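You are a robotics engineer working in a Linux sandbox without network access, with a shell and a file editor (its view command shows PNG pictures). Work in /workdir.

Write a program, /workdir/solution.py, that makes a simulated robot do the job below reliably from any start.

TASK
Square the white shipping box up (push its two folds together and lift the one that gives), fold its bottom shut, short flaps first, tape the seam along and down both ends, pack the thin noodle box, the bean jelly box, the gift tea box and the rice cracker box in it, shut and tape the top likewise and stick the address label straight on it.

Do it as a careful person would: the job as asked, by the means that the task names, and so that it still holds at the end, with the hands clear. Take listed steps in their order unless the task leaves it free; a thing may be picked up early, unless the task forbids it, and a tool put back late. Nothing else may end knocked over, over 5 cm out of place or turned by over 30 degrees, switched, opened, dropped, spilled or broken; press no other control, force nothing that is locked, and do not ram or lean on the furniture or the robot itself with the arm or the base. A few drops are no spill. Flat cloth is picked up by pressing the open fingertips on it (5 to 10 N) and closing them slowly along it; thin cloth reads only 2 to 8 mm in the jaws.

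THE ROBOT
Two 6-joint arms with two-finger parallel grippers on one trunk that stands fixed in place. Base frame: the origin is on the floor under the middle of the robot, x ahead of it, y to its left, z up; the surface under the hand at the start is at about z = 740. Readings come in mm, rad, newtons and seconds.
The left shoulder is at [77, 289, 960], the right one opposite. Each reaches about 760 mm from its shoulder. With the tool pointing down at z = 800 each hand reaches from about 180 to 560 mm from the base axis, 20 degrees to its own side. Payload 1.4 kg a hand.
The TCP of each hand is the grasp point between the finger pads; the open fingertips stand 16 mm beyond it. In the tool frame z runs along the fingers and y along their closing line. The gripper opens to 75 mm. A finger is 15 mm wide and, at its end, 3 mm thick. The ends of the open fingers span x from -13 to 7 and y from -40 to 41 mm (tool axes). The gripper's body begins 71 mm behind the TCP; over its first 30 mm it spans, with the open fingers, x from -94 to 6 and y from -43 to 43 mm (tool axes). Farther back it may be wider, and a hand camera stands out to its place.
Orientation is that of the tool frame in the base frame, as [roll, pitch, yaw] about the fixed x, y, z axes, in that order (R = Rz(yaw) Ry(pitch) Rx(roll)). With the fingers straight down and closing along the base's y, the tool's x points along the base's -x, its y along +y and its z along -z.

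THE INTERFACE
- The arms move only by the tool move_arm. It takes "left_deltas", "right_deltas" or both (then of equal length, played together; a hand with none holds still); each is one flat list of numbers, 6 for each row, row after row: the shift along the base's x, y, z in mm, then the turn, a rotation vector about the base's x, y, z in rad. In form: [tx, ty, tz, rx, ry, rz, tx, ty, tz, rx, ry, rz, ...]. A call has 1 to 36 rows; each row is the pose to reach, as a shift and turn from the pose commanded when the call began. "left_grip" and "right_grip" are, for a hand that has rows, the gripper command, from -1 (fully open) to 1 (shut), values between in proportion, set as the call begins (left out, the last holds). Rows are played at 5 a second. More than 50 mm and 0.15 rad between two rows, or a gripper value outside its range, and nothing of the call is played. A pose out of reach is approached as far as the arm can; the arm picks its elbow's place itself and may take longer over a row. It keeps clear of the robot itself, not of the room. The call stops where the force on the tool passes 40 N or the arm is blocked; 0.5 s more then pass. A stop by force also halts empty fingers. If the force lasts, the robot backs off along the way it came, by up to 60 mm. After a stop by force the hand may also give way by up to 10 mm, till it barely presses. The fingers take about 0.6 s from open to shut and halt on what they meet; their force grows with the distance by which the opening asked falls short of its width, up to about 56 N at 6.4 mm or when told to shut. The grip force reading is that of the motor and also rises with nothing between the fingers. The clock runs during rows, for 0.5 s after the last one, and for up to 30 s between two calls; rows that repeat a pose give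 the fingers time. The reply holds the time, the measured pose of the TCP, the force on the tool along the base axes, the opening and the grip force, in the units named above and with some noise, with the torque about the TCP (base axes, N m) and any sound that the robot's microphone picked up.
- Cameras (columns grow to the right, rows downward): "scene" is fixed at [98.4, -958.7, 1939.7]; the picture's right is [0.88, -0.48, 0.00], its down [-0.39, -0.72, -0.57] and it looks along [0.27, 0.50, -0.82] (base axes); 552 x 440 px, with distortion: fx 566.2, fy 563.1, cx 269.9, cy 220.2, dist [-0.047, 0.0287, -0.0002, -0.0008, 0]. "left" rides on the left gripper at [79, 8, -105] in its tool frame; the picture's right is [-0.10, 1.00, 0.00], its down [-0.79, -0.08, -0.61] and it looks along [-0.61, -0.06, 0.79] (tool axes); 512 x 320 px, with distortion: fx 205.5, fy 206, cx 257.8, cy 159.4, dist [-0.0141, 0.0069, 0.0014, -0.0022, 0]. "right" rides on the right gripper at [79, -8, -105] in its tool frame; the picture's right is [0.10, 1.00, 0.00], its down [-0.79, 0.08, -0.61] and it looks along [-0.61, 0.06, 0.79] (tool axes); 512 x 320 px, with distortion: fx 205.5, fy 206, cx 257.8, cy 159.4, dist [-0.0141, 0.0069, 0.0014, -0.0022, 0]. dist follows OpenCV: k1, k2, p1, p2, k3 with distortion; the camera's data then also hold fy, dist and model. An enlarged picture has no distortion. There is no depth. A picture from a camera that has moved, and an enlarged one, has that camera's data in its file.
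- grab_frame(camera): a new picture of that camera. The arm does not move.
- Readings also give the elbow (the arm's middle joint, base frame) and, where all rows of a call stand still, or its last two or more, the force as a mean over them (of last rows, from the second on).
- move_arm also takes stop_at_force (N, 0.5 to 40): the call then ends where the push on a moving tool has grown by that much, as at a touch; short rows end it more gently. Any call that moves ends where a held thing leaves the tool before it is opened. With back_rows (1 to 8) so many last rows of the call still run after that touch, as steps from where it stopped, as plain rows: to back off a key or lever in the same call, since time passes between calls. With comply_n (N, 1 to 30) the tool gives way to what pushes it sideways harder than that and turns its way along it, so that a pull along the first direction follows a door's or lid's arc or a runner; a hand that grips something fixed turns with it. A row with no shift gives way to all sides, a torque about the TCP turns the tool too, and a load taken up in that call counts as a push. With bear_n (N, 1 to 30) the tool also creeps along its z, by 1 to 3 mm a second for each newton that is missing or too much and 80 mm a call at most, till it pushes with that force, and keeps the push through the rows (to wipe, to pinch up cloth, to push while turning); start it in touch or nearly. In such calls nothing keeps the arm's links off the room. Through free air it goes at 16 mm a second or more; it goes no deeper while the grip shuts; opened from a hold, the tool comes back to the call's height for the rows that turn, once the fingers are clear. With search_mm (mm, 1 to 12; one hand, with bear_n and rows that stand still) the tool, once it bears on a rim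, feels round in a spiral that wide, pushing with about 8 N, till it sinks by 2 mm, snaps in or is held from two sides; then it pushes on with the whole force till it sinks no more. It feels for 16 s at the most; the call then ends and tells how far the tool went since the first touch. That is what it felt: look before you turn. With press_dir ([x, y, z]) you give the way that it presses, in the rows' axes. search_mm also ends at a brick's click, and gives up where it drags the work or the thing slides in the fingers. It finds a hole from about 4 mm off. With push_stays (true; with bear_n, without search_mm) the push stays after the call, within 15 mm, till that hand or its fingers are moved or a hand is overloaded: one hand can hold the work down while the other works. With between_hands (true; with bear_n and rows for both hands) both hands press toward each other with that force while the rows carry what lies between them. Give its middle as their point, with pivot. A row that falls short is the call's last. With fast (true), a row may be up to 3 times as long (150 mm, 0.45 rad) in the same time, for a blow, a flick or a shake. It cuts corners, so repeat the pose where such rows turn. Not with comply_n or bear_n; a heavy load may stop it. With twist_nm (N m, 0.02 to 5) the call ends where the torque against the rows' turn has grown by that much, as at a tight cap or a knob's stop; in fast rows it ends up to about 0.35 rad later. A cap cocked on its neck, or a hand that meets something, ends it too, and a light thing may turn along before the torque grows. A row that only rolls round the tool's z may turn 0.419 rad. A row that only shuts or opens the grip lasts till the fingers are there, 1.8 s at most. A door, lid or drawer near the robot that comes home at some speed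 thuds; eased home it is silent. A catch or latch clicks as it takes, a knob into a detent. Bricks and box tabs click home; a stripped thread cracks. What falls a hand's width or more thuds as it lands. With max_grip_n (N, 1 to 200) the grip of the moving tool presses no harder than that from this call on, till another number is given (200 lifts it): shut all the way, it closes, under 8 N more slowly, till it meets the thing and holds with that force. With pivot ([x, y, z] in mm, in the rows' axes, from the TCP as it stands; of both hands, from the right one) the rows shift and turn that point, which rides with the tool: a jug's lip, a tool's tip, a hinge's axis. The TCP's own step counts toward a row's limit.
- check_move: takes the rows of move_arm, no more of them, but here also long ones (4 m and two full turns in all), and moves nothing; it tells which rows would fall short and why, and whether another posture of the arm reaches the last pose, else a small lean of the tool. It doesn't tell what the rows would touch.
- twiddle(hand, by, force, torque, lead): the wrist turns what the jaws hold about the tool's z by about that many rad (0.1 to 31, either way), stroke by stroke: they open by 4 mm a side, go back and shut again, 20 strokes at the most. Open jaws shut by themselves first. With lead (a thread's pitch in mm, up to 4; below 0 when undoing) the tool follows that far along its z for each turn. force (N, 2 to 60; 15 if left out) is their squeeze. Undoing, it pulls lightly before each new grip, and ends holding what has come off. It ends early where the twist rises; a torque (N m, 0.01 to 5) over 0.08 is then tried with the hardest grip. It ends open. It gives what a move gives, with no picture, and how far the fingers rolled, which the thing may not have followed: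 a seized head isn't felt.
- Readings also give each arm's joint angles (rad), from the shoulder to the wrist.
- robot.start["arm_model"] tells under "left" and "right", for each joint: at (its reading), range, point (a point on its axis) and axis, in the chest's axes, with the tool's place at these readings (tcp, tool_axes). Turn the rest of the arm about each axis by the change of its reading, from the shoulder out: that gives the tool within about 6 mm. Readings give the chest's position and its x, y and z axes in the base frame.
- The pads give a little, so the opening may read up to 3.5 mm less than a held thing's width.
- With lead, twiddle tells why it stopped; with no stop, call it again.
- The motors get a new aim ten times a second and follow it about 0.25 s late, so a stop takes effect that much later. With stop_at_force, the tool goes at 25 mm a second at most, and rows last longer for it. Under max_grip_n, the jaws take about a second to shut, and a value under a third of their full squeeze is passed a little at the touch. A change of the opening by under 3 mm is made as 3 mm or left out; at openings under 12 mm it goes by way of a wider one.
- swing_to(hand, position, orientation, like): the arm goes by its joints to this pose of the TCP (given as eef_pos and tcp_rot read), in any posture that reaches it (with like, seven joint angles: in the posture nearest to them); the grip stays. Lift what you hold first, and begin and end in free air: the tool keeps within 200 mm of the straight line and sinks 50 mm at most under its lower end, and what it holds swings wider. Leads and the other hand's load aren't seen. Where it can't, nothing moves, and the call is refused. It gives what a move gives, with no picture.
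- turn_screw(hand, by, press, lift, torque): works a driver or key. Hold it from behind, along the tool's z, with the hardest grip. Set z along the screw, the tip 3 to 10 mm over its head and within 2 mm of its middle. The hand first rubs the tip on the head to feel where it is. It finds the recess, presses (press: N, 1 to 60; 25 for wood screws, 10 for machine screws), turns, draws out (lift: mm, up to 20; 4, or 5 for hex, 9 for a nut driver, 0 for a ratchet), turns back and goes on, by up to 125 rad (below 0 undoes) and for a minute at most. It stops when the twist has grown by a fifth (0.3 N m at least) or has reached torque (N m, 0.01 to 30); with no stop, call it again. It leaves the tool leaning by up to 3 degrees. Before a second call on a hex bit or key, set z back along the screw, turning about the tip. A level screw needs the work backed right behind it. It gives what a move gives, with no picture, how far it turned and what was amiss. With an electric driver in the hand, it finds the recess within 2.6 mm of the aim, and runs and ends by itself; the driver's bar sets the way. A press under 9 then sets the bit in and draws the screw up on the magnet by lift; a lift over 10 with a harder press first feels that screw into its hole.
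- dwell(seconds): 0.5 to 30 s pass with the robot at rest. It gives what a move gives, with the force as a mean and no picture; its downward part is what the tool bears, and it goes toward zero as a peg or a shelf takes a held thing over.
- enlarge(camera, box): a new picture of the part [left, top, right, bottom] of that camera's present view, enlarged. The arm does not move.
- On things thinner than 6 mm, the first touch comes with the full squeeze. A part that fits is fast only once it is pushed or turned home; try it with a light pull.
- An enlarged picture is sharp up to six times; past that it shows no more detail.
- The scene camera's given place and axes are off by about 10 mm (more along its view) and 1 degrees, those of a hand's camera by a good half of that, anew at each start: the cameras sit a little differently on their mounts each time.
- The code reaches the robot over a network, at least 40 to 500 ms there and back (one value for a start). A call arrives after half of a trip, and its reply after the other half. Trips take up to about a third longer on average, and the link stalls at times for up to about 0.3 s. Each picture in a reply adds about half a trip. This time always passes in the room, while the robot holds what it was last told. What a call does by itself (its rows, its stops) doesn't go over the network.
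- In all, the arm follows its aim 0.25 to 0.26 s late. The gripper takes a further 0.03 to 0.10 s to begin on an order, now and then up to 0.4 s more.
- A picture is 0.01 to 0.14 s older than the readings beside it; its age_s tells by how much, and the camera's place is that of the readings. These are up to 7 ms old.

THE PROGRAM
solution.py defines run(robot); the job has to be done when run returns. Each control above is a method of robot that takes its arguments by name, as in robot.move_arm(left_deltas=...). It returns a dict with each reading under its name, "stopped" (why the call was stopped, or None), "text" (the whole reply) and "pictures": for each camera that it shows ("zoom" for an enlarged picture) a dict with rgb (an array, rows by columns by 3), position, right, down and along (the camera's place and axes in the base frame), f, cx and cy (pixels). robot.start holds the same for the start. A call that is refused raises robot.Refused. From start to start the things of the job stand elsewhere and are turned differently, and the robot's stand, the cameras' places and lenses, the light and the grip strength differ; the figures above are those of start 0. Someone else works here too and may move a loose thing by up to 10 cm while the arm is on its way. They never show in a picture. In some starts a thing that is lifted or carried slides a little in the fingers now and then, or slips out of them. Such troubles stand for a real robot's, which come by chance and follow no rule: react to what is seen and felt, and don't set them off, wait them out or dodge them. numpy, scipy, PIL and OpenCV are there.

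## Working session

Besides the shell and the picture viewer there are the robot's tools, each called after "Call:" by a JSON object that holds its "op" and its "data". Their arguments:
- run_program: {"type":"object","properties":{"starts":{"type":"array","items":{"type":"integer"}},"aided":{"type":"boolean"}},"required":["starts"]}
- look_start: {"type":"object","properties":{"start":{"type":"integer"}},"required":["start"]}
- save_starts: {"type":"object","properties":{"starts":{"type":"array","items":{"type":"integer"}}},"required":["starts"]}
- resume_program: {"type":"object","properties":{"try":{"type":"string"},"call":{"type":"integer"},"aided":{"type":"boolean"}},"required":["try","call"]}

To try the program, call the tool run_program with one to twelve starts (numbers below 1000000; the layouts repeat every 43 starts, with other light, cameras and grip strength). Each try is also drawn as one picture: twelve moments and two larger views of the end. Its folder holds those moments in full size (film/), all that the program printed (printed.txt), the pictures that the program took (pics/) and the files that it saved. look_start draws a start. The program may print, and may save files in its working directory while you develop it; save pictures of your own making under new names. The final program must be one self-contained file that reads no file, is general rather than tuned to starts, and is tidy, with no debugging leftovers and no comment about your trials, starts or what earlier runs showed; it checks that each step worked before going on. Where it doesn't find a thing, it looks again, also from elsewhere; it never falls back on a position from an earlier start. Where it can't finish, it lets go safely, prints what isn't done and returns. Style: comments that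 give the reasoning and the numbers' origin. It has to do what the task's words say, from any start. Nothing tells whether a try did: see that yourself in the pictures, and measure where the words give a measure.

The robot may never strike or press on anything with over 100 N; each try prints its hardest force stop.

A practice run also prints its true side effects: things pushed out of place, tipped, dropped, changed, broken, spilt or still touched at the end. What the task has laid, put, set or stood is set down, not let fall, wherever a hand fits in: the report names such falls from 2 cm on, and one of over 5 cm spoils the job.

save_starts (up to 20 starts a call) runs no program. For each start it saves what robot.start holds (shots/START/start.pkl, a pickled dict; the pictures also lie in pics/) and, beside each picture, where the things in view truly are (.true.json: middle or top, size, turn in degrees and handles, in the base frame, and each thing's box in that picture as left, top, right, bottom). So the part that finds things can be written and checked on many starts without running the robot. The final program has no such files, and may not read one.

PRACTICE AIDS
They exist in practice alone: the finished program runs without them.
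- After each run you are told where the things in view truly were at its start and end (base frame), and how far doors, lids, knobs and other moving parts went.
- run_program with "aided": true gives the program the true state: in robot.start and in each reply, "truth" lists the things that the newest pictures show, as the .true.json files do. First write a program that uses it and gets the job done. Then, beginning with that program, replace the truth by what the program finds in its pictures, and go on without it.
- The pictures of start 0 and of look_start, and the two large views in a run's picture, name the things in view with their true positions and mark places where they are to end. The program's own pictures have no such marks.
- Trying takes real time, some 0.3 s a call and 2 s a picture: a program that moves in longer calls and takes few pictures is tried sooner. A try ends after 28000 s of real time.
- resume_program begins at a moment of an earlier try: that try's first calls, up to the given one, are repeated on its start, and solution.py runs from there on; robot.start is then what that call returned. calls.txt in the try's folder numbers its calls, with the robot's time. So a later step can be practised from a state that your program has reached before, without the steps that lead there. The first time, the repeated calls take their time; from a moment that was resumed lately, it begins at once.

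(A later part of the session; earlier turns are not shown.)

```bash
cd /workdir && cat src/vision.py
```

```text
from core import *


# ---------------------------------------------------------------- seeing

def colour(hue, width=22.0):
    """A channel that is high where a picture has a strong colour of this hue (degrees)."""
    def channel(rgb):
        r, g, b = np.moveaxis(rgb / (rgb.max(2, keepdims=True) + 15), 2, 0)
        x, y = r - (g + b) / 2, 0.866 * (g - b)
        ahead, beside = x * cosd(hue) + y * sind(hue), y * cosd(hue) - x * sind(hue)
        return np.maximum(ahead - 0.4 * np.abs(beside) / np.tan(np.radians(width)), 0)
    return channel


def white(rgb):
    """Brightness on a log scale, so that an edge is as strong in any exposure."""
    return np.log(rgb.min(2) + 25)


def dark(rgb):
    return -np.log(rgb.max(2) + 25)


RED, BROWN, GREEN, BLUE, PURPLE = colour(0, 14), colour(28, 16), colour(120, 30), colour(215), colour(272)


class View:
    """A hand camera's picture without its distortion, and where it was truly taken."""

    def __init__(self, picture, hand, arms, joints, gaps):
        self.hand, self.arms, self.joints, self.gaps = hand, arms, joints, gaps
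        self.focus, self.centre = vec(picture['f'], picture.get('fy', picture['f'])), vec(picture['cx'], picture['cy'])
        lens = np.array([[self.focus[0], 0, self.centre[0]], [0, self.focus[1], self.centre[1]], [0, 0, 1]])
        flat = lambda image: cv2.undistort(image.astype(np.float32), lens, np.array(picture.get('dist', np.zeros(5)), float))
        self.covered = flat(np.ones(picture['rgb'].shape[:2])) > 0.99
        rgb = cv2.GaussianBlur(flat(picture['rgb']), (0, 0), 0.7)
        grey = rgb[(rgb.min(2) > 0.7 * rgb.max(2)) & (rgb.min(2) > 70)].sum(0) + 1      # table, card and walls
        self.rgb = (rgb * grey.mean() / grey).astype(np.float32)
        p, R = arms[hand].chain(joints[hand])[:2]
        axes = Rotation.from_matrix(np.c_[picture['right'], picture['down'], picture['along']]).as_matrix()
        self.mount = R.T @ (picture['position'] - p), R.T @ axes
        self.sag = arms[hand].sag(joints[hand])
        self.images = {}
        self.update()

    def image(self, channel):
        if channel not in self.images:
            self.images[channel] = np.float32(channel(self.rgb))
        return self.images[channel]

    def camera(self, error):
        p, R = self.arms[self.hand].true_pose(self.joints[self.hand], error, self.sag)
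        return p + R @ (self.mount[0] + self.mount[1] @ error[11:14]), R @ self.mount[1] @ expm(error[14:17])

    def update(self):
        """Takes over the arms' present calibration, and masks out what the robot hides."""
        self.place, self.axes = self.camera(self.arms[self.hand].error)
        hidden = np.uint8(~self.covered)
        for h, arm in self.arms.items():
            for part in arm.parts(self.joints[h], self.gaps[h])[:3 if h == self.hand else None]:
                rim = (part[:, None, :3] + (part[:, 3:, None] + 5) * np.vstack([self.axes.T, -self.axes.T])).reshape(-1, 3)
                rim = rim[(rim - self.place) @ self.axes[:, 2] > 15]
                if len(rim) > 2:
                    cv2.fillConvexPoly(hidden, cv2.convexHull(np.int32(self.project(rim).clip(-4000, 4000))), 1)
        hidden[[0, -1]] = hidden[:, [0, -1]] = 1
        self.clear = cv2.dilate(hidden, np.ones((5, 5))) == 0

    def project(self, points, camera=None):
        place, axes = camera or (self.place, self.axes)
        local = (points - place) @ axes
        return local[..., :2] / np.maximum(local[..., 2:], 1) * self.focus + self.centre

    def on_level(self, pixels, height):
        """The points at this height that these pixels show."""
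        rays = np.c_[(pixels - self.centre) / self.focus, np.ones(len(pixels))] @ self.axes.T
        return self.place + rays * (height - self.place[2]) / np.minimum(rays[:, 2:], -1e-3)

    def index(self, pixels):
        rows, columns = self.clear.shape
        return np.clip(pixels[..., 1] + 0.5, 0, rows - 1).astype(int), np.clip(pixels[..., 0] + 0.5, 0, columns - 1).astype(int)

    def detail(self, p):
        """How well the view shows the surroundings of a place on the table."""
        points = p + np.array([(a, b, 0) for a in (-50, 0, 50) for b in (-50, 0, 50)])
        sight = p - self.place
        shown = self.clear[self.index(self.project(points))].mean() * (sight @ self.axes[:, 2] > 30)
        return shown ** 2 * abs(sight[2]) / np.linalg.norm(sight) ** 3

    def sample(self, channel, points):
        """The channel's value at these points; nan where the view does not show them."""
        at = self.index(self.project(points))
        return np.where(self.clear[at], self.image(channel)[at], np.nan)

    def edge_distances(self, channel, sided):
        """For each of 16 directions, the distance (px) to the nearest edge that rises that way."""
        dx, dy = (cv2.Sobel(cv2.GaussianBlur(self.image(channel), (0, 0), 0.7), cv2.CV_32F, *d) for d in ((1, 0), (0, 1)))
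        edges = (cv2.Canny(np.int16(1000 * dx), np.int16(1000 * dy), 130, 200, L2gradient=True) > 0) & self.clear
        angle, period = np.degrees(np.arctan2(dy, dx)), 360 if sided else 180
        return np.array([cv2.distanceTransform(np.uint8(~(edges & (np.abs(wrap(angle - 22.5 * k, period)) < 20))), cv2.DIST_L2, 3)
                         for k in range(16)])

    def outline(self, shape, points, along, inward, faces):
        """Where the shape's edge points lie in the picture, their normals there, and which of them can be seen."""
        pixels = self.project(points)
        step = self.project(points + along) - pixels
        length = np.linalg.norm(step, axis=-1, keepdims=True) + 1e-9
        normal = step[..., ::-1] * [-1, 1] / length
        normal *= np.where(((self.project(points + inward) - pixels) * normal).sum(-1, keepdims=True) < 0, -1, 1)
        sight = self.place - points
        a, b = ((sight * face).sum(-1) > 0 for face in faces)
        seen = (a ^ b if shape.sided else a | b) & (sight @ self.axes[:, 2] < -25) & self.clear[self.index(pixels)]
        return pixels, normal, seen

    def edges_near(self, shape, pose, reach):
        """The strongest edge within `reach` px of each of the shape's points: which points, where, normals, and how many are in view."""
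        pixels, normal, seen = self.outline(shape, *shape.at(pose))
        steps = np.arange(-reach - 1, reach + 1.01, 0.5)
        lines = pixels[:, None] + steps[:, None] * normal[:, None]
        beside = normal[:, None, ::-1] * [1.5, -1.5]
        image = self.image(shape.channel)
        profile = sum(map_coordinates(image, np.moveaxis(lines + k * beside, 2, 0)[::-1], order=1, mode='nearest') for k in (-1, 0, 1)) / 3
        rise = (profile[:, 2:] - profile[:, :-2]) * self.clear[self.index(lines[:, 1:-1])]
        rise = rise if shape.sided else np.abs(rise)
        peak = (rise[:, 1:-1] >= rise[:, :-2]) & (rise[:, 1:-1] > rise[:, 2:])
        best = np.argmax(peak * rise[:, 1:-1] * np.exp(-(steps[2:-2] / reach) ** 2), 1) + 1
        a, b, c = (rise[np.arange(len(best)), best + k] for k in (-1, 0, 1))
        offset = steps[best + 1] + 0.25 * np.clip((a - c) / np.minimum(a - 2 * b + c, -1e-9), -2, 2)
        found = np.flatnonzero(seen & (b > 0.025) & (b >= np.maximum(a, c)))
        return found, (pixels + offset[:, None] * normal)[found], normal[found], seen.sum()


class Shape:
    """A thing's edges as points in its own frame, whose origin lies on the table.

    An edge is (start, end, normal of one face, normal of the other, direction into the thing). A sided shape is
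    matched by its silhouette, where the channel rises into the thing; any other by all edges that face the camera."""

    def __init__(self, channel, edges, step, sided=True, leans=1):
        self.channel, self.sided, self.leans, rows = channel, sided, leans, []
        for a, b, *directions in np.array(edges, float):
            n = max(1, round(np.linalg.norm(b - a) / step))
            rows += [(a + (b - a) * (k + 0.5) / n, unit(b - a), *directions) for k in range(n)]
        self.rows = np.array(rows).transpose(1, 0, 2)

    def at(self, pose):
        """pose: x, y, yaw and, if given, shear, height, roll and pitch (mm, degrees)."""
        x, y, yaw, shear, height, roll, pitch = np.r_[pose, np.zeros(7 - len(pose))]
        frame = np.eye(3)
        frame[[0, self.leans], self.leans] = sind(shear), cosd(shear)
        points, along, a, b, inward = self.rows @ (turn(Z, yaw) @ turn(X, roll) @ turn(Y, pitch) @ frame).T
        return points + vec(x, y, TABLE + height), along, inward, (a, b)


def cuboid(size, foot=(0, 0, 0)):
    """The edges of a cuboid whose underside's middle is at `foot`."""
    half, edges = vec(*size) / 2, []
    middle = vec(*foot) + half * Z
    for along, first, second in ((X, Y, Z), (Y, Z, X), (Z, X, Y)):
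        for a in (first, -first):
            for b in (second, -second):
                edges.append((middle + (a + b - along) * half, middle + (a + b + along) * half, a, b, -(a + b)))
    return edges


def border(*corners):
    """The edges of a level patch along these corners, which go round it counterclockwise."""
    corners = np.array(corners, float)
    return [(a, b, Z, -Z, unit(cross(Z, b - a))) for a, b in zip(corners, corners[1:])]


def search(shape, views, places, yaws, slack=5.0, shears=(0,)):
    """The poses of the grid that lay the shape's edges on those of the pictures best, within `slack` px; the best first."""
    places = np.c_[places, np.zeros(len(places))]
    turns = [(yaw, shear) for yaw in yaws for shear in shears]
    scores = np.zeros((len(turns), len(places)))
    for view in views:
        distances = view.edge_distances(shape.channel, shape.sided)
        for score, turned in zip(scores, turns):
            points, *rest = shape.at((0, 0, *turned))
            pixels, normal, seen = view.outline(shape, points + places[:, None], *rest)
            direction = np.rint(np.arctan2(normal[..., 1], normal[..., 0]) * 8 / np.pi).astype(int) % 16
            match = np.maximum(1 - (distances[(direction, *view.index(pixels))] / slack) ** 2, 0)
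            score += (seen * (match - 0.3)).sum(1)              # 0.3: what a wrong pose finds by chance
    best = []
    for k in np.argsort(-scores, axis=None)[:400]:
        pose = np.r_[places[k % len(places), :2], turns[k // len(places)]]
        if len(best) < 4 and all(np.abs(pose - other).max() > 17 for other in best):
            best.append(pose)
    return best


def grid(centre, reach, step):
    steps = np.arange(-(reach // step), reach // step + 1) * step
    return np.array([(centre[0] + a, centre[1] + b) for a in steps for b in steps if np.hypot(a, b) <= reach + step / 2])


class Match:
    """A shape's pose, refined on the pictures. spread: how far each of the pose's numbers may plausibly be off."""

    def __init__(self, shape, views, pose, spread=(15, 15, 8), reaches=(7, 4, 2.5)):
        self.shape, self.views = shape, views
        free = np.flatnonzero(spread)
        start = np.r_[pose, np.zeros(7 - len(pose))]
        scale = np.eye(7)[free] * np.array(spread)[free, None]
        x = np.zeros(len(free))
        for reach in reaches:
            self.edges = [view.edges_near(shape, start + x @ scale, reach) for view in views]
            x = least_squares(lambda x: np.r_[self.misses(start + x @ scale), x], x, loss='cauchy', f_scale=reach / 3.5, max_nfev=12).x
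        self.pose = start + x @ scale
        self.hits = int((np.abs(self.misses(self.pose)) < 1.2).sum())
        self.seen = sum(e[3] for e in self.edges)
        self.share = self.hits / max(self.seen, 1)
        self.score = self.hits - 0.35 * self.seen

    def misses(self, pose, cameras=None):
        points = self.shape.at(pose)[0]
        return np.concatenate([((view.project(points[found], cameras and cameras[k]) - pixels) * normal).sum(1)
                               for k, (view, (found, pixels, normal, _)) in enumerate(zip(self.views, self.edges))])


def best_match(shape, views, poses, **options):
    return max((Match(shape, views, pose, **options) for pose in poses), key=lambda match: match.score)


def nearby(shape, views, guess, good, shears=(0,)):
    """The shape within 30 mm and 9 degrees of the guess, if that share of its edges is found there."""
    poses = search(shape, views, grid(guess, 30, 6), guess[2] + np.arange(-9, 10, 3), 4, shears)
    match = best_match(shape, views, poses, spread=(15, 15, 8, max(shears)))
    return match if match.hits >= 20 and match.share >= good else None


def around(shape, views, guess, good, shears=(0,)):
    """The shape near the guess, or else as far from it as a push or a slip may have taken it."""
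    wide = lambda: search(shape, views, grid(guess, 170, 10), guess[2] + np.arange(-40, 41, 5), 6)
    return nearby(shape, views, guess, good, shears) or best_match(shape, views, wide(), spread=(15, 15, 8, max(shears)))


def locate(shape, views, height, yaws, channel=None, reach=45, allowed=lambda p: True):
    """Finds a coloured thing anywhere on the table: patches of its colour tell where to try its shape."""
    spots = []
    for view in views:
        strong = np.uint8((view.image(channel or shape.channel) > 0.2) & view.clear)
        _, _, stats, middles = cv2.connectedComponentsWithStats(cv2.morphologyEx(strong, cv2.MORPH_CLOSE, np.ones((5, 5))))
        for p, area in zip(view.on_level(middles[1:], TABLE + height), stats[1:, cv2.CC_STAT_AREA]):
            if 15 < area < 25000 and 170 < p[0] < 820 and -900 < p[1] < 500 and allowed(p):
                spots.append(p)
    spots, matches = np.array(spots), []
    while len(spots) and len(matches) < 4:
        near = np.linalg.norm(spots - spots[:, None], axis=2) < 35
        group = near[near.sum(1).argmax()]
        p, spots = spots[group].mean(0), spots[~group]
        close = sorted(views, key=lambda view: -view.detail(p))[:4]
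        matches.append(best_match(shape, close, search(shape, close, grid(p, reach, 7), yaws, slack=4)))
    return max((m for m in matches if allowed(m.pose)), key=lambda m: m.score, default=None)


def flat_carton():
    """The flaps of the flat carton's upper layer; the origin lies under the middle of the lower layer's long wall."""
    edges = []
    for left, right, end in ((-117, 47, 133), (53, 287, 137)):
        at = lambda along, across: (along, across, np.interp(along, [-120, 50], [7.5, 13.5]))
        edges += border(at(right, 56), at(right, end), at(left, end), at(left, 56))
        edges += border(at(left, -56), at(left, -end), at(right, -end), at(right, -56))
    return Shape(white, edges, 12)


FLAT = flat_carton()
# The gun's blue handle and hub; its x points from the handle to the roller.
GUN = Shape(BLUE, cuboid((128, 22, 32), (-89.5, -18, 13))
            + border(*[(37.5 + 36.5 * cosd(a), 9 + 36.5 * sind(a), 55) for a in range(0, 361, 18)]), 10)
# The white of the label on its feeder; its x points to the red band, which takes the last 14 of its 114 mm.
LABEL = Shape(white, border((43, -38, 75), (43, 38, 75), (-57, 38, 75), (-57, -38, 75), (43, -38, 75)), 8)
GOODS = {'thin noodle box': ((140, 48, 28), BLUE), 'bean jelly box': ((130, 40, 30), PURPLE),
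         'gift tea box': ((100, 52, 40), GREEN), 'rice cracker box': ((90, 54, 40), BROWN)}

# What the makers' figures allow an arm's errors to be (see Arm.error).
ERRORS = np.r_[np.radians([1, 1, 1, 3, 3, 3, 0.7, 1.2]), 4, 3, 2, 5, 5, 7, np.radians([0.5, 0.5, 0.5])]
UNCALIBRATED = dict(spread=(30, 30, 10, 0, 15, 4, 4), reaches=(14, 9, 5, 2.5))


def calibrate(arms, views, guess):
    """Finds both arms' errors, and the flat carton's pose, from views of it. Returns the pose and the views that agree."""
    matches = []
    for view in views:          # at first each view finds the carton by itself, with all six freedoms
        poses = search(FLAT, [view], grid(guess, 90, 12), guess[2] + np.arange(-15, 16, 5), slack=9)
        matches.append(best_match(FLAT, [view], poses[:2], **UNCALIBRATED))
    matches = [m for m in matches if m.share > 0.7 and m.hits > 30]
    if not matches:
        return guess, []
    x = np.r_[np.zeros(34), np.median([m.pose[:3] for m in matches], 0)]
    errors = lambda x: dict(zip(HANDS, x[:34].reshape(2, 17) * ERRORS))

    def misses(x):
        error = errors(x)
        return np.concatenate([m.misses(x[34:], [m.views[0].camera(error[m.views[0].hand])]) for m in matches])

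    for scale in (6, 1.5, 0.8):
        # A view's points err together, so three px count as one standard deviation.
        robust = lambda r: np.sign(r) * scale * np.sqrt(np.log1p((r / scale) ** 2))
        x = least_squares(lambda x: np.r_[robust(misses(x)) / 2, x[:34]], x, max_nfev=12).x
        for h in HANDS:
            arms[h].error = errors(x)[h]
        for view in views:
            view.update()
        matches = [Match(FLAT, [view], x[34:], spread=(1, 1, 0.3), reaches=(scale + 2,)) for view in views]
        matches = [m for m in matches if m.share > 0.6 and m.hits > 15]
        if not matches:
            break
    return x[34:], [m.views[0] for m in matches]


def table_edge(views, flat):
    """The x of the table's near edge, which runs along y: nearer than that, the views show the brown floor."""
    xs = np.arange(120, flat[0], 3.0)
    points = np.array([[(x, y, TABLE) for y in range(-600, 200, 20)] for x in xs])
    brown = np.concatenate([view.sample(BROWN, points) for view in views], 1)
    share = (brown > 0.15).sum(1) / (np.isfinite(brown).sum(1) + 1)
    return xs[share > 0.25].max(initial=xs[0])
```

```bash
cd /workdir && cat src/survey.py
```

```text
from vision import *

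# ---------------------------------------------------------------- the job

# Joint angles (degrees) at which a hand is out of the other's way and its camera shows the working place.
WATCH = {'left': (-15, -20, 95, 70, 70, -45), 'right': (-55, 10, 85, 70, 45, -100)}
# Postures, all 120 mm or more over the table, that turn every joint widely and between them show the whole table.
TOUR = {'left': [(-65, 5, 115, 45, 40, -100), (10, 25, 145, -60, 55, -80), (10, 10, 115, -10, 45, -85), (5, -20, 150, 10, 90, -45),
                 (40, 0, 125, 40, 130, -100), (25, 20, 95, 55, 120, -70), (10, 50, 25, 70, 85, -60), (10, 50, 60, 70, 50, -20),
                 (10, 5, 135, 15, 35, 70), (10, 15, 120, 70, 70, 15), (-50, 30, 105, 75, 55, -35), (5, 20, 110, 75, 40, -95)],
        'right': [(-35, 15, 160, -65, 70, -70), (-35, 0, 160, -50, 55, -70), (-15, 45, 80, 40, 145, -90), (-15, 15, 100, 60, 130, -95),
                  (50, 20, 120, 70, 110, -15), (55, 35, 100, 35, 145, -100), (50, -5, 150, -10, 135, 90), (30, 35, 75, 75, 105, 90),
                  (-50, 20, 130, 75, 45, 65), (-30, 30, 100, 65, 50, 95), (-20, 15, 130, 65, 35, -55), (-45, 45, 70, 60, 35, -95)]}

# Further postures from which to look for a thing that the hands at rest do not see.
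ASIDE = {'left': [(10, -15, 85, 65, 100, -50), (10, 25, 60, 70, 70, -20)], 'right': [(-25, -10, 75, 65, 80, -85), (-45, 30, 50, 70, 100, 0)]}

# The carton's states: its outer size, and the axis (1: across, 2: upward) along which it can still shear.
TUBE, STANDING, BOTTOM_UP, LYING = ((247, 274, 177), 2), ((247, 177, 274), 1), ((247, 177, 189.5), 0), ((247, 189.5, 177), 0)
OPEN, SHUT = ((247, 177, 189.5), 0), ((247, 177, 104.5), 0)


class Block:
    """Something box-shaped on the table. u is its long axis, v = z x u."""

    def __init__(self, pose, size):
        self.pose, self.c, self.yaw, self.size = vec(*pose[:3]), vec(pose[0], pose[1], TABLE), pose[2], vec(*size)
        self.u, self.v = turn(Z, self.yaw).T[:2]

    def at(self, along, across=0.0, up=0.0):
        """A point measured from the middle of the top."""
        return self.c + along * self.u + across * self.v + (self.size[2] + up) * Z

    def distance(self, points):
        d = np.abs((points - self.c) @ np.c_[self.u, self.v, Z]) - self.size * [0.5, 0.5, 1]
        return np.linalg.norm(np.maximum(d, 0), axis=-1) + np.minimum(d.max(-1), 0)

    def outline(self):
        s = np.linspace(-0.5, 0.5, 11)
        rim = np.array([(a, b) for a in s for b in s if max(abs(a), abs(b)) == 0.5]) * self.size[:2]
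        return self.c + rim @ np.array([self.u, self.v])


class Survey(Robot):
    def look(self, *hands):
        views = []
        for h in hands or HANDS:
            picture = self.call('grab_frame', camera=h)['pictures'][h]
            views.append(View(picture, h, self.arm, {k: self.joints(k) for k in HANDS}, {k: self.gap(k) for k in HANDS}))
        return views

    def rest(self, *hands):
        hands = hands or HANDS
        self.swing(**{h: np.radians(WATCH[h]) for h in hands}, hold=1, grip={h: 1 for h in hands})

    def tour(self):
        views = []
        for h in HANDS:
            for posture in TOUR[h]:
                self.swing(**{h: np.radians(posture)}, hold=2)
                views += self.look(h)
            self.rest(h)
        return views

    def survey(self):
        """Calibrates the arms on the flat carton and finds everything on the table."""
        self.rest()
        for _ in range(3):                      # again if the carton was moved meanwhile
            views = self.look()
            wide = lambda view: search(FLAT, [view], grid((420, -180), 260, 14), range(-135, -44, 6), slack=9)
            first = max((best_match(FLAT, [view], wide(view), **UNCALIBRATED) for view in views), key=lambda m: m.score)
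            views += self.tour()
            pose, agreed = calibrate(self.arm, views, first.pose[:3])
            if all(sum(view.hand == h for view in agreed) >= 8 for h in HANDS):
                break
        else:
            raise Trouble('the flat carton is not to be seen')
        self.take_stock(pose, views)

    def take_stock(self, flat, views):
        self.flat = flat
        self.edge = table_edge(views, flat)
        self.gun = self.find_gun(views)
        self.label = self.find_label(views)
        self.goods = {name: self.find_item(name, views) for name in GOODS}

    def find(self, what, finder, views, good=0.5):
        """The pose that finder(views) gives; where it is not sure, the hands look from elsewhere."""
        for more in (self.look, self.look_aside, None):
            match = finder(views)
            self.note('   find', what, match and (match.pose[:4], match.hits, match.seen))  #dev
            if match and match.hits >= 20 and match.share >= good:
                return match.pose
            if more:
                self.rest()
                views = more()
        raise Trouble(f'{what} is not to be seen')

    def look_aside(self):
        views = self.look()
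        for h in HANDS:
            for posture in ASIDE[h]:
                self.swing(**{h: np.radians(posture)}, hold=2)
                views += self.look(h)
            self.rest(h)
        return views

    def find_flat(self, views):
        return self.find('the flat carton', lambda views: around(FLAT, views, self.flat, 0.75), views, 0.65)[:3]

    def find_gun(self, views, near=None):
        anywhere = lambda views: locate(GUN, views, 40, range(-60, 91, 8), reach=125, allowed=lambda p: p[1] < -330)
        return self.find('the tape gun', lambda views: (near is not None and nearby(GUN, views, near, 0.55)) or anywhere(views), views)[:3]

    def find_label(self, views, near=None):
        anywhere = lambda views: locate(LABEL, views, 75, range(-60, 61, 8), RED, 70, lambda p: p[0] > 380 and -250 < p[1] < 330)
        return self.find('the label', lambda views: (near is not None and nearby(LABEL, views, near, 0.55)) or anywhere(views), views)[:3]

    def match_item(self, name, views, near=None):
        size, channel = GOODS[name]
        shape = Shape(channel, cuboid(size), 8)
        return ((near is not None and nearby(shape, views, near, 0.55))
                or locate(shape, views, size[2] / 2, range(0, 180, 12), allowed=lambda p: p[0] > self.edge and p[1] > -330))

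    def find_item(self, name, views, near=None):
        return Block(self.find('the ' + name, lambda views: self.match_item(name, views, near), views), GOODS[name][0])

    def check_goods(self, views):
        """Follows the goods that these views show; someone may have moved one."""
        for name, item in self.goods.items():
            match = self.match_item(name, views, item.pose)
            self.note('   check', name, item.pose, match and (match.pose[:3], match.hits, match.seen))  #dev
            if match and match.hits >= 20 and match.share >= 0.55:
                self.goods[name] = Block(match.pose, item.size)

    def find_box(self, state, guess=None, held=False):
        """held: the left hand is holding the flaps down, so neither hand may go and look from elsewhere."""
        size, leans = state
        guess = self.box.pose if guess is None else guess
        shape = Shape(white, cuboid(size), 14, sided=False, leans=leans or 1)
        finder = lambda views: around(shape, views, guess, 0.6, (-12, 0, 12) if leans else (0,))
        self.note('box', state, truth=True)  #dev
        if held:
            match = nearby(shape, self.look('right'), guess, 0.5)
            self.note('   held', match and (match.pose[:4], match.hits, match.seen))  #dev
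            pose = match.pose if match else np.r_[guess, 0]
        else:
            pose = self.find('the carton', finder, self.look(), 0.4)
        self.box, self.shear = Block(pose, size), pose[3]
        return self.box
```

```bash
cd /workdir && cat src/steps1.py
```

```text
from survey import *

LONG, WIDE = 240.0, 170.0           # the carton between its creases; the card adds 3.5 mm all round
SIDE = {'left': -1, 'right': 1}


def part_of(pose, offset, size):
    """The block that lies at `offset` in the frame of a thing with this pose."""
    return Block(np.r_[pose[:2] + turn(Z, pose[2])[:2, :2] @ offset, pose[2]], size)


def flat_block(pose):
    return part_of(pose, (85, 0), (416, 274, 14))


def gun_blocks(pose):
    return [part_of(pose, (-90, -18), (128, 22, 45)), part_of(pose, (38, 9), (100, 100, 58)), part_of(pose, (110, -25), (88, 75, 58))]


def apart(some, others):
    return min(min(a.distance(b.outline()).min(), b.distance(a.outline()).min()) for a in some for b in others)


def poking(toward, lean, swing=0.0):
    """Fingers leaning `lean` degrees, their tips' edge level, pointing `toward` but turned `swing` degrees away from the robot."""
    away = cross(Z, toward) * np.sign(cross(Z, toward)[0])
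    ahead = cosd(swing) * toward + sind(swing) * away
    return tool(sind(lean) * ahead - cosd(lean) * Z, sind(swing) * toward - cosd(swing) * away)


# The outline of the shut fingers: points on their four edges, from the tip up (tool axes).
SHUT_FINGERS = np.array([(x, s * (3 + 0.33 * d), -d) for d in range(0, 50, 2) for s in (-1, 1)
                         for x in (6, -np.interp(d, [0, 24, 38, 52], [7, 22, 33, 50]))])


def against(p, n, R, edge):
    """The pose in which the shut fingers, their tip beside p, touch a wall that faces n and ends at the height `edge`."""
    points = SHUT_FINGERS @ R.T
    return by_tip(p - (points[points[:, 2] <= edge - p[2]] @ n).min() * n, R)


def raised(pose, by):
    return pose[0] + by * Z, pose[1]


class GunHold:
    """A grip on the gun's handle, `along` mm from the gun's middle, the fingers leaning toward the roll."""
    WEIGHT, CENTRE, ROLLER = 4.7, vec(22, -3, 29), vec(141.5, -50.5, 29)

    def __init__(self, along, lean, camera):
        self.grip = vec(along, -18, 29)
        self.axes = tool(sind(lean) * X - cosd(lean) * Z, camera * X)          # the tool's axes in the gun's

    def in_tool(self, point):
        return (point - self.grip) @ self.axes

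    def lying(self, gun, up=0.0, tilt=0.0):
        """The hand's pose at a gun that lies on the table."""
        G = turn(Z, gun[2])
        return vec(gun[0], gun[1], TABLE + up) + G @ self.grip, G @ turn(X, tilt) @ self.axes

    def rolling(self, roller, backward, lean, push=0 * Z):
        """The hand's pose with the roller at this point and the gun upright, its top leaning away from `backward`."""
        down = -cosd(lean) * Z - sind(lean) * backward
        side = cross(-Z, backward)
        R = np.c_[down, cross(side, down), side] @ self.axes
        return roller - R @ self.in_tool(self.ROLLER), R, push


# Only with the camera toward the roll do the wrist's limits allow taping; the gun has to be parked to suit that grip.
TAPING = GunHold(-53, 18, 1)


class Opening(Survey):
    def obstacles(self, but=None):
        feeder = part_of(self.label, (14, 0), (143, 120, 76))           # with the label's overhang
        return [feeder] + [item for name, item in self.goods.items() if name != but]

    def outward(self, h, p, lean, x=None):
        """Fingers leaning away from the arm's foot, which lengthens its reach."""
        ahead = unit((p - self.arm[h].base) * [1, 1, 0])
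        return tool(sind(lean) * ahead - cosd(lean) * Z, -ahead - Z if x is None else x)

    def spare(self, h, pose, blocks, gap=0.0):
        """How far the arm, with its hand at this pose, stays from the blocks."""
        balls = np.vstack(self.arm[h].parts(self.arm[h].posture(pose)[0], gap)[:7])
        return min((block.distance(balls[:, :3]) - balls[:, 3]).min() for block in blocks)

    def in_reach(self, h, pose):
        """A pose in free air, shifted toward the arm's foot or away from it as far as its reach demands."""
        inward = unit((self.arm[h].base - pose[0]) * [1, 1, 0])
        inward *= 1 if np.hypot(*(pose[0] + pose[1] @ WRIST - self.arm[h].base)[:2]) > 330 else -1
        shifted = lambda by: [(pose[0] + by * inward, pose[1])]
        return shifted(*self.choose(h, shifted, [(by,) for by in range(0, 200, 10)], 0.1))[0]

    def above(self, h, pose, height):
        return self.in_reach(h, raised(pose, TABLE + height - pose[0][2]))

    # ------------------------------------------------------------ making room

    def choose_station(self):
        """Where the carton is worked on: near the table's edge, clear of the things on the left, and in the left arm's reach."""
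        def merit(station):
            things = self.obstacles()
            turning = min(block.distance(vec(*station[:2], TABLE)) for block in things) - 152       # half the carton's diagonal
            spare = min(apart([flat_block(station)], things) - 5, turning - 10, self.left_lean(station)[1])
            return min(spare, 20) - abs(station[1] + 235) / 8 - station[0] / 8

        nearest = np.clip(self.edge + 115, 400, 450)
        stations = [vec(x, y, -90) for x in (nearest, nearest + 20) for y in range(-295, -210, 10)]
        self.station = max((s for s in stations if np.linalg.norm(s[:2] - self.arm['left'].base[:2]) < 685), key=merit)

    def choose_parking(self):
        """A pose for the gun, right of the carton and of the hand at its fold, in which the taping grip can take it."""
        keep_off = [flat_block(self.flat), part_of(self.station, (115, 0), (476, 274, 14))]
        spots = []
        for out in range(430, 521, 15):
            for bearing in range(-76, -39, 3):
                for yaw in bearing + vec(70, 76, 84):
                    grip = self.arm['right'].base + turn(Z, bearing) @ (out * X)
                    gun = np.r_[(grip - turn(Z, yaw) @ TAPING.grip)[:2], yaw]
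                    if gun[0] + 22 > self.edge + 35:                    # its weight well on the table
                        spots.append((min(apart(gun_blocks(gun), keep_off), 35) - abs(bearing + 55) / 3 - abs(out - 460) / 8, gun))
        for _, gun in sorted(spots, key=lambda spot: -spot[0]):
            if self.room('right', [TAPING.lying(gun, up) for up in (0, 45)]) > 0.14:
                return gun
        raise Trouble('there is no place to park the tape gun')

    def take_gun(self, hold, tilt=0.0):
        """Grips the gun where it lies. Returns False if it is not as expected, so that the caller plans anew."""
        at = lambda up: hold.lying(self.gun, up, tilt)
        self.swing(right=self.above('right', at(0), 150), hold=1, grip={'right': -0.7})
        before, self.gun = self.gun, self.find_gun(self.look('right'), self.gun)
        if np.abs(self.gun - before)[:3].max() > 10:
            return False
        self.move(right=at(45))
        self.settle(right=at(45))
        self.move(right=at(2), speed=50)
        self.grip('right', 1, 6, max_grip_n=200)
        if not 14 < self.gap('right') < 28:                             # the handle is 22 mm thick
            self.grip('right', -0.7)
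            self.move(right=at(60))
            return False
        self.arm['right'].load = (hold.WEIGHT, hold.in_tool(hold.CENTRE))
        return True

    def lay_gun(self, hold, gun):
        self.move(right=hold.lying(gun, 22))
        self.settle(right=hold.lying(gun, 22), within=3, tries=1)
        self.move(right=hold.lying(gun, 2), speed=40)
        self.arm['right'].load, self.arm['right'].works_at = (0.0, 0 * Z), TIP * Z
        self.move(right=hold.lying(gun, 1))
        self.grip('right', -0.7)
        self.move(right=[hold.lying(gun, 45), self.above('right', hold.lying(gun), 150)], hold=1)
        self.gun = gun

    def shift_gun(self, targets):
        """Carries the gun, just off the table, to the first of the targets that is in reach."""
        for _ in range(4):
            way = lambda target, hold, tilt: [hold.lying(self.gun, 0, tilt), hold.lying(self.gun, 45, tilt), hold.lying(target), hold.lying(target, 45)]
            target, hold, tilt = self.choose('right', way, [(target, GunHold(-72, lean, -1), tilt) for tilt in (0, -6, -12, -18)
                                                            for target in targets for lean in (0, 15, 30, 43)], 0.1)
            self.note('shift gun', self.gun, target, hold.axes[:, 2], tilt)  #dev
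            if self.take_gun(hold, tilt):
                self.move(right=hold.lying(self.gun, 24, tilt), speed=60)
                self.lay_gun(hold, target)
                self.gun = self.find_gun(self.look('right'), target)
                self.note('gun lies', self.gun, truth=True)  #dev
                if np.linalg.norm(self.gun[:2] - target[:2]) < 15 and abs(self.gun[2] - target[2]) < 6:
                    return
        raise Trouble('the tape gun does not go where it should')

    def make_room(self):
        self.home = self.gun
        self.choose_station()
        self.parking = self.choose_parking()
        self.shift_gun([self.parking])

    def drag(self, h, start, shift, grip):
        """Draws a thing along with the fingertips on its top; they slip by 30 per cent of their way."""
        end = start + 1.4 * shift + 6 * unit(shift)
        at = lambda p, lean, push=0 * Z: (*by_tip(p, self.outward(h, start, lean)), push)
        lean, = self.choose(h, lambda lean: [at(start + 50 * Z, lean), at(start, lean), at(end, lean)], [(a,) for a in range(0, 57, 8)], 0.1)
        push = 2 * unit(shift) - 5 * Z
        self.swing(**{h: self.above(h, at(start, lean), 150)}, grip={h: grip})
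        self.move(**{h: at(start + 30 * Z, lean)})
        self.move(**{h: [at(start + 8 * Z, lean), at(start - 2 * Z, lean, -5 * Z), at(start - 2 * Z, lean, push), at(end - 2 * Z, lean, push),
                         at(end, lean), at(end + 60 * Z, lean)]}, speed=70)

    def left_stop(self, flat, how, off=0.0, up=0.0, push=0.0):
        """The left fingertips at the left fold; on the table they press down, so that they do not ride over it."""
        block = flat_block(flat)
        tip = block.c - (208 + off) * block.u + up * Z
        return (*by_tip(tip, poking(block.u, *how)), push * block.u - (up <= 0) * (2 + push / 5) * Z)

    def left_lean(self, *flats):
        """The lean and swing in which the left hand best gets at the left fold, and how far it then stays from other things."""
        options = []
        for how in ((30, 0), (32, 25), (32, 45), (38, 0), (38, 25), (38, 45), (46, 25), (30, -20), (22, 0)):
            room = self.room('left', [self.left_stop(flat, how, *at) for flat in flats for at in ((10, 25), (-15, 0))])
            spare = min(100 * room, *(self.spare('left', self.left_stop(flat, how, 10), self.obstacles()) for flat in flats))
            options.append((how, min(spare, 20)))
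            if spare > 12:
                break
        return max(options, key=lambda option: option[1])

    def slide(self, how):
        """Holds the flat carton lightly between its two folds, and slides it to the station."""
        def right(lean, flat, off=0.0, up=0.0, push=0.0):
            block = flat_block(flat)
            p = block.c + 208 * block.u + 3 * Z
            p, R = against(p, block.u, self.outward('right', p, lean, -block.u), TABLE + 13)
            return p + off * block.u + up * Z, R, -push * block.u

        flats = np.linspace(self.flat, self.station, 5)
        lean, = self.choose('right', lambda a: [right(a, flats[0], 10, 50)] + [right(a, flat) for flat in flats], [(a,) for a in range(0, 45, 8)])
        both = lambda flat, off=0.0, up=0.0, push=0.0: dict(left=self.left_stop(flat, how, off, up + 3, push), right=right(lean, flat, off, up, push))
        self.swing(**{h: self.above(h, pose, 110) for h, pose in both(self.flat, 10).items()}, grip={'left': 1, 'right': 1})
        self.move(**both(self.flat, 9, 15))
        self.move(**both(self.flat, 9, 0), speed=50)
        self.settle(**both(self.flat, 9, 0), within=1.5, tries=2)
        way = [both(self.flat, -2)] + [both(flat, -2, 0, 3) for flat in flats] + [both(self.station, 10), both(self.station, 15, 80)]
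        self.move(**{h: [w[h] for w in way] for h in HANDS}, speed=60)

    def lay_out(self):
        """Brings the flat carton to the station."""
        for _ in range(7):
            self.rest()
            views = self.look()
            self.flat = self.find_flat(views)
            self.check_goods(views)
            self.choose_station()
            how, spare = self.left_lean(self.flat, self.station)
            miss = np.abs(self.flat - self.station)
            self.note('flat', self.flat, self.station, how, round(spare), truth=True)  #dev
            if spare > 3 and miss[:2].max() < 13 and miss[2] < 4:
                return
            if spare > 3:
                self.slide(how)
            else:                                                       # there is no room for the left fingers yet
                block = flat_block(self.flat)
                way = np.r_[self.station[:2] - self.flat[:2], 0]
                self.drag('right', block.at(-20), np.clip(way / 2, -30, 30) + (12 - spare) * block.u, -1)
        raise Trouble('the flat carton does not slide to the working place')

    # ------------------------------------------------------------ squaring

    def right_fold(self, flat, how, angle, off=0.0, push=0.0, up=0.0):
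        """The right fingertips on the right fold when the carton has opened to this angle."""
        block = flat_block(flat)
        steep = np.interp(angle, [2, 70, 90, 110], [1, 35, 60, 75])     # along the diagonal at first, then from above
        out = cosd(steep) * block.u + sind(steep) * Z
        corner = block.c + (38 + WIDE * cosd(angle)) * block.u + (2.5 + WIDE * sind(angle) + up) * Z
        return (*by_tip(corner + off * out, poking(-block.u, *how)), -push * out)

    def crack_open(self, height):
        """Pushes the two folds together and lifts the right one. Returns how the hands stand, or None if it stayed flat.

        height: of the right fingertips over the table. They have to meet the crease itself: 2 mm higher they
        slip over the fold, lower they only push the under layer."""
        flat = self.flat.copy()
        lean = self.left_lean(flat)[0]
        how = self.choose('right', lambda *how: [self.right_fold(flat, how, a, 12) for a in (2, 50, 90, 140)], [(20, 0), (20, 15), (22, 30)], 0.1)
        stop, fold = (lambda *a: self.left_stop(flat, lean, *a)), (lambda *a, **k: self.right_fold(flat, how, *a, **k))
        self.swing(left=self.above('left', stop(10), 110), right=self.above('right', fold(2, 9), 110), grip={'left': 1, 'right': 1})
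        self.move(left=stop(10, 20), right=fold(2, 9, up=12))
        self.move(left=stop(10, -1), right=fold(2, 9, up=-13), speed=40)
        crease = self.tip('right')[2] + height
        up = crease - TABLE - 8.4
        for _ in range(8):
            self.move(right=fold(2, 6, up=up), speed=40)
            miss = crease - self.tip('right')[2]
            if abs(miss) < 0.5:
                break
            up += 0.8 * miss
        self.note('crease', crease, _, miss)  #dev
        self.move(left=stop(-14, -1), speed=20)                         # pushes the carton on to the right fingertips
        flat[:2] += 5 * flat_block(flat).u[:2]
        self.move(left=stop(0, -1, 5), right=fold(2, push=5, up=up))
        self.move(left=stop(0, -1, 11), right=fold(5, push=11), hold=1)
        span = lambda: np.linalg.norm(self.tip('right') - self.tip('left'))
        before = span()
        if before > 390:
            self.move(left=[stop(0, -1, push) for push in (22, 22, 22, 11, 11)],
                      right=[fold(a, push=push) for a, push in ((7, 22), (17, 22), (17, 22), (20, 11), (36, 11))], speed=50, hold=1)
        self.note('span', before, before - span(), truth=True)  #dev
        if 10 < before - span() < 35:                                   # open to 38 degrees, the diagonal is 22 mm shorter
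            return stop, fold
        self.move(left=stop(0, -2, 3), right=fold(20, push=3), speed=60)
        self.move(left=[stop(8, 30), stop(8, 90)], right=[fold(15, 30), fold(15, 30, up=60)], speed=50)
        return None

    def square(self):
        """Opens the flat carton to a tube, and bends it on to its stop: it springs back by about 45 degrees."""
        for height in (8.6, 7.8, 9.3, 8.4, 7.0, 10.0):
            self.lay_out()
            hands = self.crack_open(height)
            if hands:
                break
            self.rest()
        else:
            raise Trouble('the flat carton does not open')
        stop, fold = hands
        self.move(left=stop(0, -2, 5), right=[fold(a, push=6) for a in (45, 58, 70, 82)], speed=70)
        self.move(left=stop(0, -1, 1), right=fold(93, push=9))
        self.move(left=[stop(12, 15), stop(45, 90), stop(160, 170)])
        self.move(right=[fold(a, push=7) for a in (105, 120, 134)], speed=60, hold=10)
        self.note('over', truth=True)  #dev
        self.move(right=[fold(a, push=push) for a, push in ((120, 4), (105, 2), (92, 0))] + [fold(88, 20), self.above('right', fold(88, 20), 250)], speed=60)
        self.rest()
        self.find_box(TUBE, self.flat)

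    def tumble(self, pinch, high, low, ahead, bias=0.0):
        """Tips the carton a quarter turn away from the robot: pinched off its middle by its ends, it swings by its own weight.

        pinch: across and height of the fingertips; they rise to `high`, go `ahead` of the station and sink to `low`.
        bias: how much higher the right ones take it."""
        box, station = self.box, Block(self.station, (0, 0, 0))

        def at(h, how, p, u, off=0.0, push=0.0):
            inward = -SIDE[h] * u
            return (*by_tip(p - (LONG / 2 + 4 + off) * inward, poking(inward, *how)), push * inward)

        start = {h: box.c + pinch[0] * box.v + (pinch[1] + SIDE[h] * bias / 2) * Z for h in HANDS}
        top = station.at(0, ahead, high)
        end = station.at(0, ahead, low)
        over = lambda p: p * [1, 1, 0] + (TABLE + 200) * Z
        how = {h: self.choose(h, lambda *how: [at(h, how, over(start[h]), box.u, 50), at(h, how, start[h], box.u), at(h, how, top, station.u),
                                               at(h, how, over(end), station.u, 50)],
                              [(a, s) for s in (0, 20, 35) for a in (38, 46, 54)]) for h in HANDS}
        taking = lambda *a, **k: {h: at(h, how[h], start[h], box.u, *a, **k) for h in HANDS}
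        both = lambda p, *a, **k: {h: at(h, how[h], p, station.u, *a, **k) for h in HANDS}
        self.swing(**{h: self.in_reach(h, at(h, how[h], over(start[h]), box.u, 50)) for h in HANDS}, grip={'left': 1, 'right': 1})
        self.move(**taking(12))
        self.settle(**taking(12))
        self.move(**taking(-6), speed=30)
        self.move(**taking(push=8))
        self.note('pinch', truth=True)  #dev
        self.move(**both(top, push=8), speed=60, hold=6)
        self.note('top', truth=True)  #dev
        self.move(**both(end, push=8), speed=30)
        self.move(**{h: [both(end)[h], both(end, 30)[h]] for h in HANDS}, speed=60)
        self.move(**{h: self.in_reach(h, pose) for h, pose in both(over(end), 50).items()})
        self.rest()
```

```bash
cd /workdir && cat src/steps2.py
```

```text
from steps1 import *


class Flaps:
    """Poses of the hands at the flaps of the upright carton; the top of `box` is where the flaps lie when shut."""

    def __init__(self, box):
        self.box, self.u, self.v = box, box.u, box.v
        self.low_left = tool(-Z + 1.54 * box.u + 0.14 * box.v, -Z)      # leaning 57 degrees, for the left arm's reach

    def on_short(self, out, R, angle, push, off, beside, radius, thick):
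        along, normal = cosd(angle) * Z - sind(angle) * out, cosd(angle) * out + sind(angle) * Z
        return (*by_tip(self.box.at(0, 0, -5.5) + LONG / 2 * out + beside + radius * along + (off + thick) * normal, R), -push * normal)

    def left_short(self, angle, push=0.0, off=0.0):
        """The tips slide toward the crease as they fold: friction then holds the light carton down."""
        return self.on_short(-self.u, self.low_left, angle, push, off, -20 * self.v,
                             np.interp(angle, [45, 90], [72, 46]), np.interp(angle, [0, 70, 90], [12, 8, 5]))

    def upright(self, lean):
        return turn(self.u, lean) @ tool(-Z, -self.v)

    def right_short(self, angle, push=0.0, off=0.0, radius=None):
        """The outer finger of the open right hand folds the flap."""
        return self.on_short(self.u, self.upright(np.interp(angle, [0, 90], [20, 10])), angle, push, off, -37.5 * self.u - 10 * self.v,
                             radius or np.interp(angle, [0, 45, 90], [70, 68, 55]), 2)

    def bridge(self, up, push=0.0):
        """The open right hand in the middle, one finger on each short flap."""
        return (*by_tip(self.box.at(0, -10, up - 3.5), self.upright(10 + max(0, up) / 8)), -push * Z)

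    def slanted(self, lean, out):
        return turn(self.u, out) @ tool(-sind(lean) * self.u - cosd(lean) * Z, Z)

    def left_wall(self, off):
        return by_tip(self.box.at(-125 - off, 0, -30), self.low_left)

    def right_wall(self, off, up=0.0):
        return by_tip(self.box.at(126 + off, -20, up - 21), self.slanted(36, 22))

    def long_held(self, side, angle, back=0.0, down=0.0):
        """The left hand holding a long flap (side -1: the near one) by its left end."""
        fold = turn(side * self.u, angle)
        R = fold @ tool(sind(82) * self.u - cosd(82) * Z, -Z)
        return self.box.at(0, side * 87, -2) + fold @ (66 * Z - 103 * self.u) - back * R[:, 2], R, -down * Z

    def on_near(self, up, push, across):
        return (*by_tip(self.box.at(50, across, 2.5 + up), self.slanted(25, 25)), -push * Z)

    def on_both(self, up, push=0.0, across=0.0, along=-65.0):
        """The left hand, half open, one finger on either side of the seam."""
        return (*by_tip(self.box.at(along, across, 4.5 + up), tool(sind(55) * self.u - cosd(55) * Z, -Z)), -push * Z)


class Closing(Opening):
    # ------------------------------------------------------------ folding

    def fold_short_flaps(self, at):
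        """A flap needs about 4 N, more than the carton's friction bears, so the other hand backs the far wall."""
        fold = [(15, 0), (27, 2), (45, 3), (65, 3.5), (80, 3.5), (96, 3.5)]
        self.swing(left=at.left_short(0, 0, 70)[:2], right=self.in_reach('right', at.right_wall(60, 50)), grip={'left': 1, 'right': 1})
        self.move(left=at.left_short(0, 0, 30), right=at.right_wall(40))
        self.move(right=at.right_wall(-1), speed=50)
        self.move(left=[at.left_short(*w) for w in fold], speed=50)     # once bent, it stays half down and needs less
        self.move(left=[at.left_short(70), at.left_short(45, 0, 10), at.left_short(10, 0, 35)], speed=80)
        self.move(left=at.left_wall(35), right=[at.right_wall(35), self.in_reach('right', at.right_wall(70, 30))])
        self.move(left=at.left_wall(-1), speed=50)
        self.swing(right=at.right_short(0, 0, 110, 105)[:2], grip={'right': -1})
        self.move(right=[at.right_short(0, 0, 30, 105), at.right_short(5, 0, 25)])
        self.move(right=[at.right_short(*w) for w in fold], speed=50)
        self.move(left=[at.left_wall(30), at.left_short(10, 0, 35), at.left_short(45, 0, 8)])
        self.move(left=[at.left_short(*w) for w in ((65, 3.5), (80, 4), (100, 4))], speed=50)
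        self.move(right=[at.bridge(3, 2), at.bridge(-12, 5)], speed=40)
        self.move(left=[at.left_short(70, 0, 5), at.left_short(40, 0, 60)], speed=80)
        self.note('bridge', self.tip('right') - at.box.at(0), truth=True)  #dev

    def bend_long_flap(self, at, side):
        """Gripped and turned about its crease, the flap does not push the carton away."""
        self.move(left=at.long_held(side, 0, 70), grip={'left': -0.2})
        self.move(left=at.long_held(side, 0), speed=60)
        self.grip('left', 1, max_grip_n=200)
        self.note('long flap', side, self.gap('left'), self.pose('left')[0] - self.goal('left')[0])  #dev
        self.move(left=[at.long_held(side, a, 0, 3) for a in (10, 25, 40)], spin=0.4)
        if side < 0:                                                    # the near flap now traps the short ones
            self.move(right=[at.bridge(0), at.bridge(120)], speed=100)
            self.rest('right')
        self.move(left=[at.long_held(side, a, 0, 3) for a in (55, 66, 75)], spin=0.4)
        self.move(left=[at.long_held(side, a, 0, 1) for a in (60, 42)])
        self.grip('left', 0)
        self.move(left=at.long_held(side, 42, 70))

    def press_flaps(self, at):
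        """Presses the half-bent long flaps flat. The left hand stays on them."""
        self.move(left=self.in_reach('left', at.on_both(105, 0, 15, -70)), grip={'left': -1})
        self.swing(right=at.on_near(100, 0, -70)[:2], grip={'right': 1})
        self.move(right=[at.on_near(*w) for w in ((75, 0, -62), (55, 2, -52), (25, 5, -42), (0, 11, -38))], speed=50)
        self.move(left=[at.on_both(*w, -70) for w in ((70, 0, 18), (50, 3, 15), (25, 6, 6), (0, 10, 0))], speed=50)
        self.move(left=at.on_both(0, 18, 0, -70), right=at.on_near(0, 0, -38))
        self.move(right=at.on_near(90, 0, -60))
        self.move(left=at.on_both(0, 10, 0, -70), grip={'left': 0})
        self.move(left=at.on_both(0, 20))
        self.rest('right')

    def shut(self, standing, shut):
        """Folds the four upper flaps of the carton, which takes it from one state to the other."""
        at = Flaps(Block(self.find_box(standing).pose, shut[0]))
        self.fold_short_flaps(at)
        for side in (-1, 1):
            self.bend_long_flap(at, side)
        self.note('tent', truth=True)  #dev
        self.press_flaps(at)
        self.note('pressed', self.tip('left') - at.box.at(0))  #dev
        self.find_box(shut, held=True)

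    # ------------------------------------------------------------ taping

    def fetch_gun(self):
        for _ in range(4):
            if self.room('right', [TAPING.lying(self.gun)]) < 0:
                self.shift_gun([self.parking])
            if self.take_gun(TAPING):
                self.arm['right'].works_at = TAPING.in_tool(TAPING.ROLLER)
                self.move(right=self.above('right', TAPING.lying(self.gun), 175), speed=80)
                return
        raise Trouble('the tape gun cannot be picked up')

    def park_gun(self):
        self.swing(right=self.above('right', TAPING.lying(self.parking), 175))
        self.lay_gun(TAPING, self.parking)
        self.rest('right')

    def stroke(self, end):
        """Lays tape from 52 mm down the right end over the top, as far as `end`, and cuts it."""
        box, at = self.box, Flaps(self.box)
        u = box.u
        gun = lambda along, up, lean, push=0 * Z: TAPING.rolling(box.at(along, 0, up), u, lean, push)
        self.swing(right=gun(190, -30, 25)[:2])
        self.note('gun up', truth=True, look='right')  #dev
        self.move(right=gun(150, -52, 25), speed=60)
        self.settle(right=gun(150, -52, 25)[:2])
        self.move(right=gun(134, -52, 25), speed=30)
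        # 6.5 N make the tape stick, 9 N would tip the carton; the roller goes wide round the corner so as not to catch it.
        self.move(right=[gun(134, -52, 25, -6.5 * u), gun(134, -5, 25, -6.5 * u), gun(134, 8, 25, -4 * u), gun(132, 22, 25, -1 * u)], speed=25)
        self.move(right=[gun(118, 22, 15), gun(108, 17, 10), gun(105, 14, 5, -5 * Z), gun(20, 12, 0, -7 * Z)], speed=35)
        self.move(left=[at.on_both(0), at.on_both(35), at.on_both(50, along=-220)])
        self.rest('left')
        self.move(right=gun(end, 12, 0, -7 * Z), speed=40)
        self.move(right=[gun(end, 12, lean, -6 * Z) for lean in (15, 25, 32, 38)], spin=0.25, hold=2)     # tipping it cuts the tape
        self.move(right=[gun(end, 12, 35), gun(end, 60, 20), gun(220, 60, 15)], speed=120)

    def spin(self, state, yaw):
        """Turns the shut carton clockwise by about a quarter, to this yaw: the hands push opposite walls, each near its leading corner."""
        box = self.box
        n = max((box.u, box.v, -box.u, -box.v), key=lambda d: d @ turn(Z, 170)[:, 0])
        half, lever = (LONG / 2 + 2, 55) if abs(n @ box.u) > 0.9 else (WIDE / 2 + 4, 85)
        by = -((box.yaw - yaw) % 180)
        shift = Block(self.station, box.size).c - box.c

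        def at(h, lean, s, off=0.0, up=0.0):
            out = turn(Z, s * by) @ n * -SIDE[h]
            p = box.at(0, 0, -22) + s * shift + half * out + lever * cross(out, Z)
            p, R = against(p, out, self.outward(h, p, lean, None if h == 'left' else -out), box.at(0)[2])
            return p + off * out + up * Z, R

        way = lambda h, lean: ([at(h, lean, 0, 18, 50), at(h, lean, 0, 18)] + [at(h, lean, s) for s in np.linspace(0, 1, 7)]
                               + [at(h, lean, 1, 18), at(h, lean, 1, 18, 50)])
        ways = {h: way(h, *self.choose(h, lambda lean: way(h, lean), [(lean,) for lean in leans]))
                for h, leans in (('left', (40, 50, 60, 70)), ('right', (0, 10, 20, 30, 40)))}
        self.swing(**{h: w[0] for h, w in ways.items()}, grip={'left': 1, 'right': 1})
        self.move(**{h: w[1:] for h, w in ways.items()}, speed=70)
        self.rest()
        self.find_box(state, (*self.station[:2], yaw))

    def tape(self, state):
        """The gun reaches only the right end, so the seam gets two overlapping strips, with a half turn between them."""
        self.fetch_gun()
        self.stroke(-95)
        self.park_gun()
        self.find_box(state)
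        self.note('strip', truth=True)  #dev
        self.save(f'strip{state[0][2]:.0f}')  #dev
        for yaw in (0, -90):
            self.spin(state, yaw)
        self.save(f'spun{state[0][2]:.0f}')  #dev
        self.fetch_gun()
        at = Flaps(self.box)
        self.swing(left=self.in_reach('left', at.on_both(55)), grip={'left': 0})
        self.move(left=[at.on_both(0), at.on_both(0, 20)], speed=80)
        self.stroke(0)
        self.park_gun()
        self.find_box(state)

    # ------------------------------------------------------------ turning over

    def stand_up(self):
        """From the tube to standing on its top flaps, the bottom flaps up."""
        self.tumble((-33, 35), 183, 168, -50, bias=8)
        self.find_box(STANDING, self.station)

    def turn_over(self):
        self.tumble((-60, 117), 193, 148, 15)
        self.find_box(LYING, self.station)
        self.tumble((3, 40), 106, 92, -48)
        self.find_box(OPEN, self.station)
```

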